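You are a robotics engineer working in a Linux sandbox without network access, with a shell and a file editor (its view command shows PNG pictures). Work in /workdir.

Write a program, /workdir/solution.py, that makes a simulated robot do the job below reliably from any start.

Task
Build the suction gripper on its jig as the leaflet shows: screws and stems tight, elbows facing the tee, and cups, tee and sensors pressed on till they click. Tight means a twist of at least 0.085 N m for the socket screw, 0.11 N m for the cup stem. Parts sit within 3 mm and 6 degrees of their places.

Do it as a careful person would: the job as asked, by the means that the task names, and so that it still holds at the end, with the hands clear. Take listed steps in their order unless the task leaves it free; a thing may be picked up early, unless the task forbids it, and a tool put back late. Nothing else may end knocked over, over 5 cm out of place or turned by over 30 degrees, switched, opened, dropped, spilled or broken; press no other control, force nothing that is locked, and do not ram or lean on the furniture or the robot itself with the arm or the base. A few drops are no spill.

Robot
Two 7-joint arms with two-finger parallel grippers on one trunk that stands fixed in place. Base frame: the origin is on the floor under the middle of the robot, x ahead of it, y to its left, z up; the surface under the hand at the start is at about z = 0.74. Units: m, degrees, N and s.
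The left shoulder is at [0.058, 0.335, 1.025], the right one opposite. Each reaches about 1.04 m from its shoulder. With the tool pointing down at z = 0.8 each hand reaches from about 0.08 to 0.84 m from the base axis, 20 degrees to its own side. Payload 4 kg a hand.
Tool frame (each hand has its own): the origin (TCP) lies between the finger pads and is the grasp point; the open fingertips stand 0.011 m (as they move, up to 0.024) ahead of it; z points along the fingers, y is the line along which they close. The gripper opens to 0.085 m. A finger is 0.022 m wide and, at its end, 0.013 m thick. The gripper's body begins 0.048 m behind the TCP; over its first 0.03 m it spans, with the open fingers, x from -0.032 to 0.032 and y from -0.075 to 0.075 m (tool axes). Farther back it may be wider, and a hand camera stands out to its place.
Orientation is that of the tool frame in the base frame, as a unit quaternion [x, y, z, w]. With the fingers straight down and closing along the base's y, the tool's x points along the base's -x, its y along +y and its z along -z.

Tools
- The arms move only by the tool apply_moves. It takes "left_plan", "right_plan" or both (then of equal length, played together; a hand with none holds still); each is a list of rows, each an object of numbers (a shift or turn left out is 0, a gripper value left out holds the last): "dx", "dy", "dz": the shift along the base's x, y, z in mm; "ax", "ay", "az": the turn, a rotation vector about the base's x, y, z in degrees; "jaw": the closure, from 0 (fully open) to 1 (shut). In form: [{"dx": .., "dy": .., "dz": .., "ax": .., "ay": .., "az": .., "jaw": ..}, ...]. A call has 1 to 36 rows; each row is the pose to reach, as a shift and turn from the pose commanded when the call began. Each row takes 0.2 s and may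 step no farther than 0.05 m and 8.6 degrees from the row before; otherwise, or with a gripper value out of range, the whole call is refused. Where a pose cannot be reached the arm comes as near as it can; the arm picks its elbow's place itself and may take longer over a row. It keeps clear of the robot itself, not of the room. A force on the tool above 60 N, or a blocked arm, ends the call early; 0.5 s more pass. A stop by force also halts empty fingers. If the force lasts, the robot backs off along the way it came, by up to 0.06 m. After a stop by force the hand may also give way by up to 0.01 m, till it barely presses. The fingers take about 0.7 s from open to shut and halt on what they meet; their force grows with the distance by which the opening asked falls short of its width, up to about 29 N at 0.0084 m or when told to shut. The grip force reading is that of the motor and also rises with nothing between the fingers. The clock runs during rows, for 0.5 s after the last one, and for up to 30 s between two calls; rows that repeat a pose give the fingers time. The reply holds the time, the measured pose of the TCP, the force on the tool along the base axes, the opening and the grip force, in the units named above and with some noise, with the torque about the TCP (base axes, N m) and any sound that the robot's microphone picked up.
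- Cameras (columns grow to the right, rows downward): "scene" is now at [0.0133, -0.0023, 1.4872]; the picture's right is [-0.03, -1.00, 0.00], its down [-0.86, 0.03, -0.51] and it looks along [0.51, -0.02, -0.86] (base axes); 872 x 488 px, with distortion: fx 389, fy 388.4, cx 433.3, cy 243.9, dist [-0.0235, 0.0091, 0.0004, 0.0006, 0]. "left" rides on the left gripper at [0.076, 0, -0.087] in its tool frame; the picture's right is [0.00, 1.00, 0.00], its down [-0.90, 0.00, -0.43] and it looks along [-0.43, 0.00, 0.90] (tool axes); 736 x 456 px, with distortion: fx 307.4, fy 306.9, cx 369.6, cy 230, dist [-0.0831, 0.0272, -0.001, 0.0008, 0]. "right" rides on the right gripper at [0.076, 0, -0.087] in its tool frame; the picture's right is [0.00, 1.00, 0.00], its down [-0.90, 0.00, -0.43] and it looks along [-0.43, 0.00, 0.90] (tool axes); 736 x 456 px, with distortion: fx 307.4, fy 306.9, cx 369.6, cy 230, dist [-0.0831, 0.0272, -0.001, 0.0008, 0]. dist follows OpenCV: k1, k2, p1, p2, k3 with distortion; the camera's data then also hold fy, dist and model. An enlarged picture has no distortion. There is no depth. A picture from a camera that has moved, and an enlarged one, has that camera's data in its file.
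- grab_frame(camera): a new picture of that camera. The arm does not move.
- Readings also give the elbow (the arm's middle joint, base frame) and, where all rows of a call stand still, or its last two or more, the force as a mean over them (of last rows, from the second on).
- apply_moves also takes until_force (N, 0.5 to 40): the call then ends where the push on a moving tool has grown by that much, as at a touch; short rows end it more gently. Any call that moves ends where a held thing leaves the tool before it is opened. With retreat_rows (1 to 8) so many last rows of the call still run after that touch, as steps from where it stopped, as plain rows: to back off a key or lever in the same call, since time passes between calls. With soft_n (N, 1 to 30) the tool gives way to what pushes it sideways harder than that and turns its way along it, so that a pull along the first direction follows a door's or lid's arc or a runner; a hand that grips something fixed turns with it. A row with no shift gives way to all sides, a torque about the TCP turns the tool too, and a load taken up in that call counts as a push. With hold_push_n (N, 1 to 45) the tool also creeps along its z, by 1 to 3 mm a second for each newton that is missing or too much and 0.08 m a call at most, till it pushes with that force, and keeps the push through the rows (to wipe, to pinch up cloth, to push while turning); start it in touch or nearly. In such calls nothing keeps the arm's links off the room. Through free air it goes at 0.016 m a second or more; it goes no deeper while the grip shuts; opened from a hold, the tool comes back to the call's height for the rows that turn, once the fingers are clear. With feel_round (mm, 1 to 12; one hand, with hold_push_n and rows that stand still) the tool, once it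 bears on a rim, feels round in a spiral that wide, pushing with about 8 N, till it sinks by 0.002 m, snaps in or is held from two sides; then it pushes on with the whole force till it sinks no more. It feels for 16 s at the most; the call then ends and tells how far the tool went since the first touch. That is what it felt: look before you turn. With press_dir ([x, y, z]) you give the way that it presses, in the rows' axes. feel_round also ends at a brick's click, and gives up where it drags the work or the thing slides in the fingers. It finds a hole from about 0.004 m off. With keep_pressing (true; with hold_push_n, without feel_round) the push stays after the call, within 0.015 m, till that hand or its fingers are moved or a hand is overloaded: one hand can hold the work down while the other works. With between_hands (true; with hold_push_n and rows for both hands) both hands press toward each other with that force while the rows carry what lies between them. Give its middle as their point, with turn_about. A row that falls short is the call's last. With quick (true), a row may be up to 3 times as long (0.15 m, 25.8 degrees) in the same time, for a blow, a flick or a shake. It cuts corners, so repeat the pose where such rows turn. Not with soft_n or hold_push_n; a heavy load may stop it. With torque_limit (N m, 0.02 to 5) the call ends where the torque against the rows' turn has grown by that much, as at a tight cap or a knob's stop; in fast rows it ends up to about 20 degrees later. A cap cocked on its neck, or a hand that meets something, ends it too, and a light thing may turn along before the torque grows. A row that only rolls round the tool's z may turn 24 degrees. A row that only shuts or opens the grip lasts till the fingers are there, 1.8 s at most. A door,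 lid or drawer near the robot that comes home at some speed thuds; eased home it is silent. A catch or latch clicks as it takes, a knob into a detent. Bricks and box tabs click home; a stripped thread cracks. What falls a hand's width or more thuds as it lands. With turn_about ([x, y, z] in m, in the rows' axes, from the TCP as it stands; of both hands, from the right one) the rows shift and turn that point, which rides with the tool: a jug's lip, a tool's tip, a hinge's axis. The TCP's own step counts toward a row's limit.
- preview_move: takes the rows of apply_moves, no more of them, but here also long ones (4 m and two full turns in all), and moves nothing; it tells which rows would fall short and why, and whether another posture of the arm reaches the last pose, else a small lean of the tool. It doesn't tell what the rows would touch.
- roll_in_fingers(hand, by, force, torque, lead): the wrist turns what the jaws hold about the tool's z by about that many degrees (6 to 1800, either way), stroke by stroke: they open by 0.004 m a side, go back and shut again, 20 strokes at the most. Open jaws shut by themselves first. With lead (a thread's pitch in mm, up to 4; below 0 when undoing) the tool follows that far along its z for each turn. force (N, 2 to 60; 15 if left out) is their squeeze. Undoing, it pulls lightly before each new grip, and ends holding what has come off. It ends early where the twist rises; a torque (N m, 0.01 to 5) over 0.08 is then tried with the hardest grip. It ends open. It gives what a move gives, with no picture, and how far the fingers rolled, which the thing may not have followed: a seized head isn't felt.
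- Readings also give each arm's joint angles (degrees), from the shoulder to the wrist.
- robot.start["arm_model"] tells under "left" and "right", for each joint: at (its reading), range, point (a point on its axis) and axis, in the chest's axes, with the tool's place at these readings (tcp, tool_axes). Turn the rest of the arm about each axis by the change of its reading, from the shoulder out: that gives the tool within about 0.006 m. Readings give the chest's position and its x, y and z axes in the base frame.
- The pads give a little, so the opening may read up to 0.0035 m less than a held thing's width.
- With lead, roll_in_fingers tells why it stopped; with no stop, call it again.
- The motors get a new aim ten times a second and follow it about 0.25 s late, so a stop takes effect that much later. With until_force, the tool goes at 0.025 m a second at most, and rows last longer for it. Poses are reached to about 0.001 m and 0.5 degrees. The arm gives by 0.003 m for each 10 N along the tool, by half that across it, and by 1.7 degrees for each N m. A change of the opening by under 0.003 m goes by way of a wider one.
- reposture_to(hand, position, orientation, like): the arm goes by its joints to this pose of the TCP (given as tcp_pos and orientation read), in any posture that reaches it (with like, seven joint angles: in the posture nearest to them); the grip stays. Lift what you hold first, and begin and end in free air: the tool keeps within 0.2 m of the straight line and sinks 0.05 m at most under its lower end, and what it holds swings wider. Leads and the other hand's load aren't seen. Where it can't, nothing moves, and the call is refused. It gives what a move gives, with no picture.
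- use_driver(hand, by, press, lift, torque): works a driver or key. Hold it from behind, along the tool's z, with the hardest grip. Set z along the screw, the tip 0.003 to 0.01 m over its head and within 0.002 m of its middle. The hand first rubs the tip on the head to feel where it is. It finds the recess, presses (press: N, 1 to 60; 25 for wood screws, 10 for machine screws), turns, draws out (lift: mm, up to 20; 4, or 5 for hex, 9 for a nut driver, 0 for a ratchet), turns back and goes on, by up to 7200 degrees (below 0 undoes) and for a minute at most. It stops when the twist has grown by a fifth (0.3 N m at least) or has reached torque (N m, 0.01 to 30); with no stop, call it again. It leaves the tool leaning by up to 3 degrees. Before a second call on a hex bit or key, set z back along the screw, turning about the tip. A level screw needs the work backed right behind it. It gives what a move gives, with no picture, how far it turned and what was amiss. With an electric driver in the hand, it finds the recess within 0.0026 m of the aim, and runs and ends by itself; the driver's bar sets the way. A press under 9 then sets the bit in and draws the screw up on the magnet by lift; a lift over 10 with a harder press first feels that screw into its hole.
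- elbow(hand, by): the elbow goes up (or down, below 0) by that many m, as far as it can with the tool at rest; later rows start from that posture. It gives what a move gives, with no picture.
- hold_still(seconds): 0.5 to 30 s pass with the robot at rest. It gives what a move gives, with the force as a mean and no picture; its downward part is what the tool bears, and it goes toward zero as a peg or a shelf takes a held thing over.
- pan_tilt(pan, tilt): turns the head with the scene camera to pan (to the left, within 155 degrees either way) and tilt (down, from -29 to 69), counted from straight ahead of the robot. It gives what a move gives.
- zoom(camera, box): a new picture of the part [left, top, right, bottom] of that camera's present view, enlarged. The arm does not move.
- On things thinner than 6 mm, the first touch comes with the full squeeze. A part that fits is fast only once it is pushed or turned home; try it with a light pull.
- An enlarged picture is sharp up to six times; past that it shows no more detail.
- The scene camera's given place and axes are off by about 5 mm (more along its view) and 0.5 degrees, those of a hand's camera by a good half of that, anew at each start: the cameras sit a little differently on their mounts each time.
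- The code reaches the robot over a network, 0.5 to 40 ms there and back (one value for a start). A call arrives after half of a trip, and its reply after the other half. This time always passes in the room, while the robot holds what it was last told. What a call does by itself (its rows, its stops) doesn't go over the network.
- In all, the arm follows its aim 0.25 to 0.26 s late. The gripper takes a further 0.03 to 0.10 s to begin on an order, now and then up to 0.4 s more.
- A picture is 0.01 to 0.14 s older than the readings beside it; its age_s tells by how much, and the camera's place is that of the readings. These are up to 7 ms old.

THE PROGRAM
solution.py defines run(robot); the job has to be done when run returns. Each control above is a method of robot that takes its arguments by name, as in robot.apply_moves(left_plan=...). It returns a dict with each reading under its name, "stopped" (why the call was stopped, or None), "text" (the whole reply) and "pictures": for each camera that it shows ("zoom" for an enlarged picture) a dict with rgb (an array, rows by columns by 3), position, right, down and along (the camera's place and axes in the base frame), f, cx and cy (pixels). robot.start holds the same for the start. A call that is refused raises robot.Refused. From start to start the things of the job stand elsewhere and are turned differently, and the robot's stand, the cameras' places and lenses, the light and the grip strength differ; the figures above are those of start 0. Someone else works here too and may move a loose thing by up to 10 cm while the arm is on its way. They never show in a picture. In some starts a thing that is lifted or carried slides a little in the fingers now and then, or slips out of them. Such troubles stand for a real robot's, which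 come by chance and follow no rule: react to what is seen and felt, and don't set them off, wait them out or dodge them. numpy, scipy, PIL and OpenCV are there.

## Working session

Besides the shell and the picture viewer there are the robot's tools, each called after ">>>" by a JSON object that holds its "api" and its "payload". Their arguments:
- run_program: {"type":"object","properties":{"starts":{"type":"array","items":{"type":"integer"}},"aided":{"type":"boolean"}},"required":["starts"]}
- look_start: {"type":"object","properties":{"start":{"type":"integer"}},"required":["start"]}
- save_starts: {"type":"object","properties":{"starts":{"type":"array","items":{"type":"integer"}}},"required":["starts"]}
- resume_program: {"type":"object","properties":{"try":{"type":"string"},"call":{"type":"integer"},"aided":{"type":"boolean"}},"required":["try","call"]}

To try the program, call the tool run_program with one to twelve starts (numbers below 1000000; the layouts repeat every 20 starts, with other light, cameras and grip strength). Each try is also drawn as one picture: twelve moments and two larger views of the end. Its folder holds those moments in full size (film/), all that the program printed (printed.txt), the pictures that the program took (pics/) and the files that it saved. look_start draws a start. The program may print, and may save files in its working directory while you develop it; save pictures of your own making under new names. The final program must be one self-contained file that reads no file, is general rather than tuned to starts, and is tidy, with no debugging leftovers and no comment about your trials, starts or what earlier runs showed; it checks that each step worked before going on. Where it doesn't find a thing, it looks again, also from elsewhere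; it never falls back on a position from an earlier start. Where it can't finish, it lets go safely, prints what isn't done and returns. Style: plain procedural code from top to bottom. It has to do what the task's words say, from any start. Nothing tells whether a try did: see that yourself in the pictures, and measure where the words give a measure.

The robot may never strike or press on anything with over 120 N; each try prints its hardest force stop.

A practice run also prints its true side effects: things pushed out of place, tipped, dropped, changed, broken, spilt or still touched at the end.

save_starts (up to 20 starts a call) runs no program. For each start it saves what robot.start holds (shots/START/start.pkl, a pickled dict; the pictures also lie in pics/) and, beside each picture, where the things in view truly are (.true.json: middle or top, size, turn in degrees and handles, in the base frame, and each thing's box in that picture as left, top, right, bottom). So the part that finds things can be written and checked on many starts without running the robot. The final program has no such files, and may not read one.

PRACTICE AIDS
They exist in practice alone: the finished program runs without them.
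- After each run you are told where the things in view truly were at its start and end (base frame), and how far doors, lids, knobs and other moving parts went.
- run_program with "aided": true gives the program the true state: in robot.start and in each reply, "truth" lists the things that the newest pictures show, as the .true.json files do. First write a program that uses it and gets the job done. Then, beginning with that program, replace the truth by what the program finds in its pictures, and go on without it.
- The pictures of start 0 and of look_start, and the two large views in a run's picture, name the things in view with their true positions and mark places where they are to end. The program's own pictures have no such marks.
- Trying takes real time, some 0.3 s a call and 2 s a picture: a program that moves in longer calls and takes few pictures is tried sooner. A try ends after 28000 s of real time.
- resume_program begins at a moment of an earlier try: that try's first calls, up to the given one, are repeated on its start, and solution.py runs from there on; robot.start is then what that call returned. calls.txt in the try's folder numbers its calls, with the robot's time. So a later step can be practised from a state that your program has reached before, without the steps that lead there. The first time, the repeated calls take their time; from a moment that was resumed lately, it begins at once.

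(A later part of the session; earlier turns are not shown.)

```bash
cd /workdir; ls; wc -l src/*.py
```

```text
__pycache__
dev
mont.py
pics
runs
shots
solution.py
src
start0
stats.py
v
v.png
  223 src/a_geometry.py
  185 src/b_parts.py
  179 src/c_vision.py
  282 src/d_arms.py
  351 src/e_survey.py
  174 src/f_grips.py
  296 src/g_handling.py
  297 src/h_building.py
   63 src/z_run.py
 2050 total
```

```bash
cd /workdir; cat src/g_handling.py
```

```text
# ---------------------------------------------------------------- picking up and carrying

# The part in the fingers: its name, the hand, its pose in the tool's frame and its width between the pads.
LOAD = {}
SET_DOWN_AT = []


def holding():
    return opening(LOAD["hand"]) > 2 and reading(LOAD["hand"], "gripper_force") > 8


def load_pose():
    return tool(LOAD["hand"]) @ LOAD["pose"]


def load_shape():
    return joined(gripper(round(LOAD["width"])), placed(SHAPES[kind_of(LOAD["name"])], LOAD["pose"]))


def load_screen(picture):
    """What hides the scene from the camera of the hand that holds the part."""
    held = placed(SHAPES[kind_of(LOAD["name"])], LOAD["pose"])
    return placed(joined(fingers(picture["opening"]), held), picture["tool"])


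def close_on(hand, width, less=4):
    """Shuts the fingers, and tells whether they met something of that width, or by so much less."""
    return max(width - less, 2.5) < set_opening(hand, 0) < width + 3


def withdraw(hand, width, back=None):
    """Opens the fingers and draws the tool back along its own axis."""
    set_opening(hand, min(width, WIDE))
    glide(hand, AIMS[hand][0] @ pose(z=-(back or (70 if lean(tool(hand)) < 170 else 35))))


def pick(name, grip):
    """Looks at the part and grips it. Tells whether it is between the fingers."""
    hand, before = grip.hand, THINGS[name]
    far, near = grip.pose @ pose(z=-70), grip.pose @ pose(z=-35)
    if not travel(hand, far, grip.width + grip.spare):
        return False
    glide(hand, near)
    if not look(hand, name):
        forget(name)
        glide(hand, far)
        return False
    goal = THINGS[name] @ inv(before) @ grip.pose
    if norm(goal[:3, 3] - grip.pose[:3, 3]) > 6 or norm(turn_between(grip.pose, goal)) > 10:
        glide(hand, far)
        return False
    glide(hand, goal @ pose(z=-30))
    goal = goal if grip.use == "build in" else nudged(goal, (0, 0, -0.5))
    glide(hand, goal, step=5, until_force=6)
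    if not (arrived(hand, goal) and close_on(hand, grip.width, 70 if grip.use == "set down" else 4)):
        forget(name)
        withdraw(hand, grip.width + grip.spare)
        return False
    held = inv(goal) @ THINGS[name]
    held = nudged(held, ((inv(tool(hand)) @ THINGS[name])[:3, 3] - held[:3, 3]) * (1, 0, 1))
    LOAD.update(name=name, hand=hand, pose=held, prior=held, width=min(grip.width, opening(hand) + 2.5))
    forget(name)
    return True


def way_out(hand):
    """A shift that takes the gripped part off its support and out from under whatever stands over it."""
    start, shape, hop = AIMS[hand][0], load_shape(), np.array([0, 0, 4])
    plain = (0, 0, 14) if lean(start) > 170 else 60 * unit(np.array([0, 0, 0.2]) - start[:3, 2])
    least = clearance(shape, nudged(start, hop), enough=1) - 1
    for way in (np.array(plain), *(way for length in (15, 30, 50, 80) for way in around(12, length, 4))):
        shifts = (*spaced(hop, way, 6), *spaced(way, way + (0, 0, 140), 6))
        if all(clearance(shape, nudged(start, shift), enough=1) > least for shift in shifts):
            return hop, way
    return hop, plain


def lift(hand, shifts):
    start = AIMS[hand][0]
    glide(hand, *(nudged(start, shift) for shift in shifts), step=4, until_force=15)


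def clear_height(shape, frame, margin):
    """The lowest height, from the pose's own upward, at which the shape passes over all things."""
    z = frame[2, 3] + max(TABLE + 16 + margin - carried(frame, shape["corners"])[:, 2].min(), 0)
    while z < TRAVEL + 40:
        space = clearance(shape, at_height(frame, z), enough=margin)
        if space >= margin:
            break
        z += max(margin - space, 5)
    return z


def way_to(hand, goal):
    """The poses on the straight way to the goal, turning the way round that the wrist's range allows."""
    spin = SIDE[hand] * (reading(hand, "joint angles") - posture(hand, goal))[[4, 6]].sum()
    return [AIMS[hand][0], *route(AIMS[hand][0], goal, 20, spin)]


def carry(goal, margin=8):
    """Takes the held part to a pose of the tool, over the things on the way. Tells whether it got there."""
    hand, shape = LOAD["hand"], load_shape()
    for _ in range(3):
        if posture(hand, goal) is None or not holding():
            return False
        start, way = AIMS[hand][0], way_to(hand, goal)
        heights = [clear_height(shape, at_height(frame, min(start[2, 3], goal[2, 3])), margin) for frame in way]
        heights = ndimage.maximum_filter1d(heights, 3, mode="nearest")
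        heights = [max(heights - 25 * abs(np.arange(len(way)) - i)) for i in range(len(way))]
        way = [at_height(frame, z) for frame, z in zip(way, heights)]
        way[-1] = at_height(goal, max(heights[-1], goal[2, 3]))
        follow(hand, route(start, way[0], 20) + way[:-1] + route(way[-2], way[-1]) + route(way[-1], goal, 20))
        if arrived(hand, goal):
            return holding()
    return False


def contact():
    """Where the pads touch the held part, in the tool's frame, and how long that contact is along the fingers."""
    points = carried(LOAD["prior"], SHAPES[kind_of(LOAD["name"])]["edges"][:, :3])
    points = points[points[:, 2] < tip(LOAD["width"])]
    depths = points[abs(points[:, 1]) > abs(points[:, 1]).max() - 0.3, 2]
    return pose(z=depths.mean()), np.ptp(depths)


def measure_load(picture):
    """Finds from its hand's picture how the part sits in the fingers, where it may have tipped, slid or swung.

    One picture says little about depth, so a part counts as moved only if that fits much better.
    """
    pads, length = contact()
    to_load, found = inv(pads) @ LOAD["prior"], []
    shape = placed(SHAPES[kind_of(LOAD["name"])], to_load)
    view, screen = dict(picture, camera=MOUNTS[LOAD["hand"]]), fingers(picture["opening"])
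    shifts = np.array([(x, 0, z) for x in np.arange(-5.6, 5.7, 0.8) for z in np.arange(-4.8, 16, 0.8)])
    unlikely = 0.01 * shifts[:, :1] ** 2 + np.minimum(0.02 * shifts[:, 2:] ** 2, 0.1)
    tips, tipping = ((-4, 0, 4), 7) if length < 2 else ([0], 1)
    for doubt, swings in ((0, [0]), (0.45, [0]), (0.5, range(-45, 46, 3))):
        guesses = [nudged(pads, turn=(a, b, 0)) for a in tips for b in swings]
        scores = searched(view, shape, guesses, shifts, 0.8, screen) - unlikely * (0.2 if doubt else 1)
        guess, _ = best_of(scores, guesses, shifts)
        prior = guess if doubt or abs(guess[2, 3] - pads[2, 3]) > 2.5 else pads
        seen, share = fitted([view], shape, guess, (1.4, 0.25, 0.45, tipping, 1.2, 3), screen, 1.5, prior)
        _, score = best_match(view, shape, [seen], np.zeros((1, 3)), 0.8, screen)
        found.append((score + share - doubt, dict(pose=seen @ to_load, prior=prior @ to_load)))
        if share > 0.55 and not doubt:
            break
    LOAD.update(fittest(*found)[1])


def room_to_set_down(goal):
    """How much room the hand has to put its part down at this pose, and to come back for it from any side."""
    hand, shape = LOAD["hand"], SHAPES[kind_of(LOAD["name"])]
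    if posture(hand, goal, 20) is None or posture(hand, goal @ pose(z=-70)) is None:
        return 0.0
    space = apart_from_things(shape, goal @ LOAD["pose"], (), 9 * AMPLE) / 9
    if space < 1 or any(posture(hand, frame, 0) is None for frame in way_to(hand, goal)[3::3]):
        return 0.0
    return min(space, room(load_shape(), goal), room(load_shape(), goal @ pose(z=-70)))


def set_down():
    """Puts the held part on a free place of the mat that was not used before: upright if it can, a pin flat."""
    name, hand, corners, options = LOAD["name"], LOAD["hand"], load_shape()["corners"], []
    leaning, _ = laying(kind_of(name), LOAD["pose"], LOAD["width"])
    for x, y, turn in itertools.product(range(-45, 191, 39), range(-300, 301, 50), range(-135, 181, 45)):
        goal = pose(yaw=tool_yaw(tool(hand)) + turn) @ leaning
        place = THINGS["jig"][:2, 3] + (x, y) - carried(goal @ LOAD["pose"], middle(SHAPES[kind_of(name)]))[:2]
        goal = nudged(goal, (*place, TABLE + 1 - carried(goal, corners)[:, 2].min()))
        options.append((norm(goal[:3, 3] - tool(hand)[:3, 3]) + abs(turn), goal))
    for _ in range(2):
        goal = roomiest([(cost + 300 * sum(norm(goal[:3, 3] - place) < 70 for place in SET_DOWN_AT), goal)
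                         for cost, goal in options], room_to_set_down)
        if goal is None or not holding():
            break
        SET_DOWN_AT.append(goal[:3, 3])
        if carry(nudged(goal, (0, 0, 30)), 20):
            break
    if holding():
        glide(hand, nudged(AIMS[hand][0], (0, 0, TABLE - 1 - carried(tool(hand), corners)[:, 2].min())),
              step=2, until_force=3)
    LAST_SEEN[name] = carried(load_pose(), middle(SHAPES[kind_of(name)]))
    withdraw(hand, LOAD["width"] + 16)


def pushes(name):
    """Strokes of the shut fingers that push the part into the open: first and last pose, each pair with its cost."""
    centre, corners = BODIES[name]["centre"], BODIES[name]["corners"]
    planes, sky = others(centre, 250, [name])["planes"], np.vstack([around(16, 150, z) for z in (40, 90, 200, 500)])
    for way in around(12, 1, 0):
        end = centre + 35 * way
        if not in_sight(end[None], centre, planes)[0]:
            continue
        openness = in_sight(end + sky, end, planes).mean()
        for yaw, pitch, roll in itertools.product(range(0, 360, 30), (0, -15, 15, -35, 35, -55, 55), (0, -25, 25)):
            frame = pose(yaw=yaw, pitch=180 + pitch) @ pose(roll=roll)
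            ends = carried(frame, rectangle(11, -14, 14, tip(0)))
            ends = ends[ends[:, 2] < ends[:, 2].min() + 3]
            frame = nudged(frame, (*(centre - ends.mean(0))[:2], corners[:, 2].min() + 1.5 - ends[:, 2].min()))
            touch = nudged(frame, -way * (max((centre - corners) @ way) + max((ends - ends.mean(0)) @ way)))
            stroke = nudged(touch, -8 * way), nudged(touch, 30 * way)
            yield 0.3 * abs(pitch) + 0.5 * abs(roll) - 200 * openness, stroke


def room_to_push(name, hand, first, last):
    far = first @ pose(z=-70)
    way = [(first, []), (last, [name]), *((frame, []) for frame in (first @ pose(z=-35), far, nudged(far, (0, 0, 50))))]
    way += [(frame, [name]) for frame in (*route(first, last, 14), last @ pose(z=-35), last @ pose(z=-70))]
    if all(room(gripper(0), *station) > 1.5 for station in way):
        return AMPLE * all(posture(hand, frame, 12) is not None for frame in (first, last, far, aloft(hand, far)))
    return 0.0


def push_out(name):
    """Pushes a part that offers no grip out of its corner, and forgets its place. Tells whether there was a way."""
    options = [(cost - 0.1 * SIDE[hand] * stroke[0][1, 3], (hand, *stroke))
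               for cost, stroke in pushes(name) for hand in HANDS]
    best = roomiest(options, lambda option: room_to_push(name, *option))
    if not best or not travel(best[0], best[1] @ pose(z=-70), 0):
        return False
    hand, first, last = best
    forget(name)
    glide(hand, first, step=5, until_force=6)
    if arrived(hand, first):
        glide(hand, last, step=3, until_force=8)
    glide(hand, AIMS[hand][0] @ pose(z=-70))
    return True


def clear_away(name):
    """Takes the nearest other part from beside one that offers no grip. Tells whether there was one to take."""
    loose = [other for other in STEPS if other in THINGS and other not in (name, *BUILT)]
    for gap, other in sorted((distance(SHAPES[kind_of(name)], THINGS[name], BODIES[other]), other) for other in loose):
        grip = choose_grip(other, []) if gap < 25 else None
        if grip:
            if pick(other, grip):
                lift(grip.hand, way_out(grip.hand))
                set_down()
            return True
    return False


def top_width(name):
    edges = SHAPES[kind_of(name)]["edges"]
    return np.ptp(edges[edges[:, 2] > PARTS[kind_of(name)].grip, 1])


def room_to_meet(give, take):
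    giver, hand_open = LOAD["hand"], gripper(round(top_width(LOAD["name"])) + 18)
    take = give @ LOAD["pose"] @ take
    if posture(giver, give, 15) is None or posture(OTHER[giver], take, 15) is None:
        return 0.0
    ways = (frame @ pose(z=-back) for frame in (give, take) for back in (0, 60, 120))
    return min(clearance(load_shape(), give), *(clearance(hand_open, frame) for frame in ways)) - 7.5


def meeting(name):
    """Poses at which the part can pass to the other hand: the giver's, and the taker's in the part's frame.

    The hands meet in a V at a pin, and face to face at the bar.
    """
    part, options = PARTS[kind_of(name)], []
    gripped = 0 if part.closings == 180 else heading(LOAD["pose"][1, :3])
    slant, step, count = (90, 90, 4) if name == "bar" else (45, 5, 1)
    for x, y, z in itertools.product((40, 100, -10), (-190, -240, -140), range(90, 240, 20)):
        place = pose(*THINGS["jig"][:3, 3] + (x, y, z), roll=slant * SIDE[LOAD["hand"]])
        gives = [place @ pose(yaw=spin) @ inv(LOAD["pose"]) for spin in range(0, 360, step)]
        for give, closing in itertools.product(sorted(gives, key=lambda frame: frame[2, 2])[:count],
                                               range(0, 360, max(part.closings, 90))):
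            take = pose(z=part.grip, yaw=gripped + closing, pitch=180) @ pose(z=-tip(top_width(name)))
            options.append((z + 0.1 * abs(x - 40) + 0.1 * abs(y + 190), (give, take)))
    return roomiest(options, lambda poses: room_to_meet(*poses))


def hand_over():
    """Passes the held part to the other hand, which takes it from its top."""
    name, giver, taker = LOAD["name"], LOAD["hand"], OTHER[LOAD["hand"]]
    plan, width = meeting(name), top_width(name)
    if not plan or not carry(plan[0]):
        return False
    goal = load_pose() @ plan[1]
    if not swing(taker, aloft(taker, goal @ pose(z=-120))):
        return False
    glide(taker, goal @ pose(z=-120), goal @ pose(z=-35), width=width + 14)
    if holding():
        glide(taker, goal, step=4, until_force=6)
    if not (holding() and arrived(taker, goal) and close_on(taker, width)):
        withdraw(taker, width + 14, 120)
        park(taker)
        return False
    withdraw(giver, LOAD["width"] + 12, 120)
    park(giver)
    LOAD.update(hand=taker, pose=inv(plan[1]), prior=inv(plan[1]), width=width)
    return True
```

```bash
cd /workdir; cat src/h_building.py src/z_run.py
```

```text
# ---------------------------------------------------------------- building in

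def landmarks(point):
    """The assembly as a shape with only those edges near the point that have no play: no fittings, no hexagons."""
    edges = np.vstack([BODIES[name]["edges"] for name in BUILT if kind_of(name) in ("block", "dowel", "bar", "stem")])
    x, y, z = (edges[:, :3] - (*point[:2], TABLE + PARTS["stem"].seat)).T
    return dict(joined(*(BODIES[name] for name in BUILT)), skin=NOTHING["skin"],
                edges=edges[(np.hypot(x, y) < 75) & (abs(z - 14.5) > 6.5)])


def sight_assembly(picture, name, screen):
    """Finds in a hand's picture what the part goes on. Notes the assembly's pose, and tells whether it was seen."""
    base, on_jig = STATE["assembly"], name in ("block", "bar")
    shape = BODIES["jig"] if on_jig else landmarks(seat_of(name)[:3, 3])
    screen = joined(screen, *(BODIES[other] for other in (BUILT if on_jig else ["jig"])))
    shape, turns = placed(shape, inv(base)), [0] if on_jig else np.arange(-4.5, 4.6, 0.5)
    guesses = [nudged(base, turn=(0, 0, angle)) for angle in turns]
    guess, _ = best_match(picture, shape, guesses, grid(3, 0.75), 1, screen)
    seen, share = fitted([picture], shape, guess, (1.6, 1.6, 0.5, 0.1, 0.1, 3), screen, 1.5, base)
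    if share < 0.35:
        guess, _ = best_match(picture, shape, guesses, grid(30, 1.5), 1.5, screen)
        seen, share = fitted([picture], shape, guess, (1.6, 1.6, 0.5, 0.1, 0.1, 3), screen, 2)
        share -= 0.2
    if share > 0.35 and on_jig:
        put("jig", seen @ inv(base) @ THINGS["jig"])
        note_assembly(seen @ pose(yaw=-turn_between(base, seen)[2]))
    elif share > 0.35:
        note_assembly(seen)
    return share > 0.35


def view_of(hand, name):
    """A picture of the part's place on the assembly."""
    part = PARTS[kind_of(name)]
    return photo(hand, seat_of(name, part.entry - part.seat)[:3, 3], 210 if name in ("block", "bar") else 130)


def push_down(depth, force):
    hand = LOAD["hand"]
    glide(hand, nudged(AIMS[hand][0], (0, 0, -depth)), step=1.2, until_force=force)


def is_fast(hand):
    """Tries the held part with a light pull."""
    start = AIMS[hand][0]
    for _ in range(7):
        play(hand, [row((0, 0, 0.9))] * 3)
        if reading(hand, "mean force")[2] < -1.8:
            glide(hand, start)
            return True
    return False


def press_till_click(hand):
    most = 0.7 * float(reading(hand, "gripper_force"))
    for force in np.linspace(8, most, 5):
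        if STATE["clicked"] or not holding():
            break
        play(hand, [row()] * 5, hold_push_n=force)
    return STATE["clicked"] or (holding() and is_fast(hand))


def about(hand, point):
    return ((point - AIMS[hand][0][:3, 3]) / 1000).tolist()


def start_thread(hand):
    """Gives the held part its first turn under a light push, and tells whether the thread has caught."""
    start = AIMS[hand][0]
    angle = np.clip((160 - SIDE[hand] * reading(hand, "joint angles")[6]) / 0.9, 60, 295)
    play(hand, [row(turn=(0, 0, -angle * part)) for part in np.linspace(0, 1, 37)[1:]],
         hold_push_n=4, turn_about=about(hand, load_pose()[:3, 3]))
    if holding() and is_fast(hand):
        return True
    follow(hand, route(AIMS[hand][0], nudged(start, (0, 0, 14)), spin=-turn_between(start, AIMS[hand][0])[2] % 360))
    return False


def tool_over(name, turn, height):
    """The tool's pose with the held part that high over its entry.

    The end of the bar dips when a sensor is pressed into it, so a sensor leans outward by as much.
    """
    part = PARTS[kind_of(name)]
    dip = 2.5 * np.sign(STEPS[name][0]) * (kind_of(name) == "sensor")
    return seat_of(name, part.entry - part.seat + height) @ pose(pitch=dip) @ pose(yaw=turn) @ inv(LOAD["pose"])


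def insert():
    """Brings the held part to its seat and puts it in: home, clicked, or with its thread caught."""
    name, hand = LOAD["name"], LOAD["hand"]
    kind = kind_of(name)
    part = PARTS[kind]
    depth = part.entry - part.seat
    turn = placing(hand, name, LOAD["pose"], LOAD["width"])
    if turn is None or not carry(tool_over(name, turn, 9)):
        return False
    STATE["clicked"], presses = False, 0
    for attempt in range(7):
        if not holding() or presses == 2:
            return False
        picture = view_of(hand, name)
        measure_load(picture)
        if lean(LOAD["pose"]) < 150 or not sight_assembly(picture, name, load_screen(picture)):
            return False
        entry = seat_of(name, depth)
        glide(hand, tool_over(name, turn, 3))
        push_down(depth + 5, 4 if kind == "cup" else 5)
        sunk = entry[2, 3] - load_pose()[2, 3]
        if sunk < -1.5:
            for key in ("pose", "prior"):
                LOAD[key] = nudged(LOAD[key], (0, 0, -sunk))
        elif sunk < part.inside and attempt >= 2 and holding():
            play(hand, [row()] * 3, hold_push_n=6 if kind == "cup" else 9, feel_round=3, press_dir=[0, 0, -1])
        elif 3 < sunk < depth - 1.5 and kind not in THREADS and holding():
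            push_down(depth + 2 - sunk, 8)
        if STATE["clicked"] or not holding():
            return STATE["clicked"]
        if entry[2, 3] - load_pose()[2, 3] >= part.inside and norm((load_pose() - entry)[:2, 3]) < 6:
            if kind not in FASTENED or (start_thread(hand) if kind in THREADS else press_till_click(hand)):
                return True
            presses += kind in CLICKING
        start = AIMS[hand][0]
        glide(hand, nudged(start, (0, 0, entry[2, 3] + 9 - load_pose()[2, 3])), step=4)
        glide(hand, tool_over(name, turn, 9))
    return False


def rolling(angle):
    """Rows that roll a tool that points down, counter-clockwise as seen from above."""
    count = int(abs(angle) / 24) + 1
    return [row(turn=(0, 0, angle * part)) for part in np.arange(1, count + 1) / count]


def run_down(hand, name):
    """Turns a part down its thread in long strokes, with a grip so light that it slips at the end.

    At a screw the fingertips keep just over the dowels, and so lose its head shortly before it is home.
    """
    kind, width = kind_of(name), top_width(name)
    height = TABLE + (94.2 if kind == "screw" else PARTS[kind].entry + PARTS[kind].grip - 3)
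    set_opening(hand, width + 8)
    glide(hand, downward(*seat_of(name)[:2, 3], height + tip(width), tool_yaw(tool(hand))))
    for _ in range(THREADS[kind].strokes):
        back = rolling(np.clip(SIDE[hand] * reading(hand, "joint angles")[6] + 150, 10, 320))
        play(hand, back + [dict(back[-1], jaw=jaw(width - 6))])
        stroke = rolling(-300)
        if opening(hand) < width - 3 or play(hand, stroke + [dict(stroke[-1], jaw=jaw(width + 8))])["stopped"]:
            break
    set_opening(hand, width + 8)
    glide(hand, nudged(AIMS[hand][0], (0, 0, 4)))
    play(hand, rolling(SIDE[hand] * reading(hand, "joint angles")[6]))


def twist(hand, axis):
    """The twist in N m with which the gripped part resists being tightened."""
    lever = np.array(about(hand, axis))
    return (reading(hand, "ft_torque") - np.cross(lever, reading(hand, "wrist_force")))[2]


def surely_over(twists, least):
    """Tells whether the last few noisy readings show a twist over the least one."""
    return any(np.mean(twists[-count:]) > least + 0.065 / np.sqrt(count) for count in range(1, len(twists) + 1))


def tighten(hand, name):
    """Tightens a screw by its head or a stem by its hexagon, and tells whether the twist was reached.

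    The screw is held off the middle of the pads and turned in short strokes, as the dowels stand beside it.
    """
    kind, seat = kind_of(name), seat_of(name)
    width, spare, height, aside, sweep, pace = (9, 7, 14.8, 7, 52, 5) if kind == "screw" else (18, 10, 14.5, 0, 100, 3)
    facing = wrapped(heading(seat[:3, 0]) - tool_yaw(tool(hand)), 180) + tool_yaw(tool(hand))
    level = downward(*seat[:2, 3], seat[2, 3] + height + tip(width), facing)
    level = level @ pose(x=aside * np.sign(level[:3, 0] @ (seat[:3, 3] - STATE["assembly"][:3, 3])))
    centre = pose(*seat[:3, 3])
    set_opening(hand, width + spare)
    glide(hand, at_height(centre @ pose(yaw=sweep / 2) @ inv(centre) @ level, tool(hand)[2, 3]))
    for stroke in range(40):
        left = sweep - 7 * (stroke % 3)
        glide(hand, centre @ pose(yaw=left - sweep / 2) @ inv(centre) @ level, step=6)
        if not close_on(hand, width):
            break
        reply = play(hand, [row(turn=(0, 0, -angle)) for angle in np.linspace(0, left, left // pace + 1)[1:]],
                     turn_about=about(hand, seat[:3, 3]), torque_limit=THREADS[kind].tight)
        twists = []
        while reply["stopped"] and turn_between(level, tool(hand))[2] > -sweep / 2 and len(twists) < 50:
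            play(hand, [row(turn=(0, 0, -2.5))], turn_about=about(hand, seat[:3, 3]))
            twists.append(twist(hand, seat[:3, 3]))
            if surely_over(twists, THREADS[kind].tight + 0.012):
                return True
        set_opening(hand, width + spare)
    return False


def seen_on_assembly(picture, name):
    """The part's pose at or over its seat, as a hand's picture shows it; None if it does not."""
    kind = kind_of(name)
    own = placed(fingers(picture["opening"]), picture["tool"])
    if not sight_assembly(picture, name, joined(own, placed(SHAPES[kind], seat_of(name)))):
        return None
    seat = seat_of(name)
    screen = hiding(picture, seat[:3, 3], [name])
    lifts = np.outer(np.arange(-1, PARTS[kind].entry - PARTS[kind].seat + 2), (0, 0, 1))
    span = 0 if kind in ROUND else 30 if kind in ("stem", "elbow") else 6
    turns = np.linspace(-span, span, 1 + 2 * int(span * size_of(kind) / 200))
    frame, score = best_match(picture, SHAPES[kind], [nudged(seat, turn=(0, 0, a)) for a in turns], lifts, 1, screen)
    leeway = 2 if name in ("block", "bar") else 0.4
    frame, share = fitted([picture], SHAPES[kind], frame, (leeway, leeway, 1, 0.5, 0.5, 4), screen, 1.5 + leeway)
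    return frame if fit_of(kind, score, share) > 0.66 else None


def is_home(name, frame):
    return frame is not None and frame[2, 3] < seat_of(name)[2, 3] + 2.5


def inspect(hand, name, views):
    """The part's pose at or over its seat, or None. Looks from so many other sides too till it is seen home."""
    frame = seen_on_assembly(view_of(hand, name), name)
    top = seat_of(name, SHAPES[kind_of(name)]["corners"][:, 2].max() + 2)[:3, 3]
    for hand, goal in itertools.islice(viewpoints(top), views):
        if is_home(name, frame):
            break
        travel(hand, goal, WIDE)
        seen = seen_on_assembly(view_of(hand, name), name)
        frame = frame if seen is None else seen
    return frame


def let_go():
    withdraw(LOAD["hand"], 28 if kind_of(LOAD["name"]) == "stem" else LOAD["width"] + 9)


def screw_home(hand, name):
    """Turns in a part whose thread has caught, and tells whether it stays in its seat."""
    run_down(hand, name)
    for _ in range(2):
        if tighten(hand, name):
            return True
        let_go()
        if seen_on_assembly(view_of(hand, name), name) is None:
            return False
    FLAWS.append(f"{name} could not be shown to be tight")
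    return True


def fetch_and_insert(name, grip):
    """Does with a gripped part what the grip was chosen for. Tells whether it went into its seat."""
    in_seat = grip.use == "build in" and norm((load_pose() - seat_of(name))[:2, 3]) < 3
    if in_seat and kind_of(name) in FASTENED and is_fast(grip.hand):
        return True
    lift(grip.hand, [(0, 0, 14)] if in_seat else way_out(grip.hand))
    return (grip.use == "build in" or (grip.use == "hand over" and hand_over())) and insert()


def bring_home(name, grip):
    """Goes on with a gripped part till it has left the fingers. Tells whether it then sits in its place."""
    kind, done = kind_of(name), fetch_and_insert(name, grip)
    hand = LOAD["hand"]
    LAST_SEEN[name] = np.array([*load_pose()[:2, 3], TABLE + 20])
    if not done and holding():
        set_down()
        return False
    if not done and norm((load_pose() - seat_of(name))[:2, 3]) > 25:
        return False
    done = done and (kind not in THREADS or screw_home(hand, name))
    let_go()
    if done and kind in FASTENED:
        return True
    frame = inspect(hand, name, 3 if done else 1)
    if frame is not None:
        put(name, frame)
    return kind not in FASTENED and is_home(name, frame)


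def build_in(name):
    """Fetches a part from wherever it is and builds it in. Tells whether it sits in its place."""
    tried, failures = [], []
    for _ in range(24):
        if name not in THINGS and not (search(name, failures) or search(name, [])):
            return False
        grip = choose_grip(name, tried)
        if grip is None:
            if not (push_out(name) or clear_away(name)):
                forget(name)
            tried.clear()
            continue
        tried.append(grip)
        if not pick(name, grip):
            failures.append(LAST_SEEN[name])
        elif bring_home(name, grip):
            BUILT.append(name)
            note_assembly(THINGS[name] if name in ("block", "bar") else STATE["assembly"])
            return True
    return False


# ---------------------------------------------------------------- the last touches

def pinch(place, width):
    """Shuts the fingers lightly across a thing, which swings it into line. The place is that of the fingertips."""
    goals = [(hand, place @ pose(yaw=yaw, pitch=180) @ pose(z=-tip(width))) for hand in HANDS for yaw in (0, 180)]
    for hand, goal in sorted(goals, key=lambda pair: -SIDE[pair[0]] * place[1, 3]):
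        if posture(hand, goal) is not None and travel(hand, goal @ pose(z=-60), width + 18):
            glide(hand, goal, step=5, until_force=6)
            if arrived(hand, goal):
                set_opening(hand, width - 3)
            withdraw(hand, width + 18, 60)
            return


def askew(name):
    """By how much a part is turned from its place, or for the bar from the jig; None if it is not seen there."""
    for hand, goal in itertools.islice(viewpoints(seat_of(name, 45)[:3, 3]), 4):
        travel(hand, goal, WIDE)
        frame = seen_on_assembly(view_of(hand, name), name)
        if is_home(name, frame):
            wanted = THINGS["jig"] if name == "bar" else seat_of(name)
            return wrapped(heading(frame[:3, 0]) - heading(wanted[:3, 0]), PARTS[kind_of(name)].period)
    return None


def line_up(name, allowed):
    """Turns the bar square to the jig, which leaves it some play, or an elbow to face the tee."""
    turn = askew(name)
    for _ in range(4):
        if turn is None or abs(turn) < allowed:
            break
        if name == "bar":
            pinch(THINGS["jig"] @ pose(84, 0, PARTS["bar"].seat + 2), 44)
        else:
            pinch(seat_of(name) @ pose(26, 0, 4), 12)
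        turn = askew(name)
    if turn is None or abs(turn) > 1.7 * allowed:
        FLAWS.append(f"{name} could not be shown to be in line")


def build():
    if survey() and all(build_in(name) for name in STEPS):
        for name, allowed in (("elbow 1", 3), ("elbow 2", 3), ("bar", 0.7)):
            line_up(name, allowed)


def run(robot):
    STATE["robot"] = robot
    act("hold_still", seconds=0.5)
    for hand in HANDS:
        note_aim(hand)
    try:
        build()
    except robot.Refused as refusal:
        FLAWS.append(f"a move was refused ({refusal})")
    if LOAD and holding():
        set_down()
    for hand in HANDS:
        park(hand)
    undone = FLAWS + [f"{name} is not built in" for name in STEPS if name not in BUILT]
    print("Not done: " + "; ".join(undone) if undone else "The gripper is built.")
```

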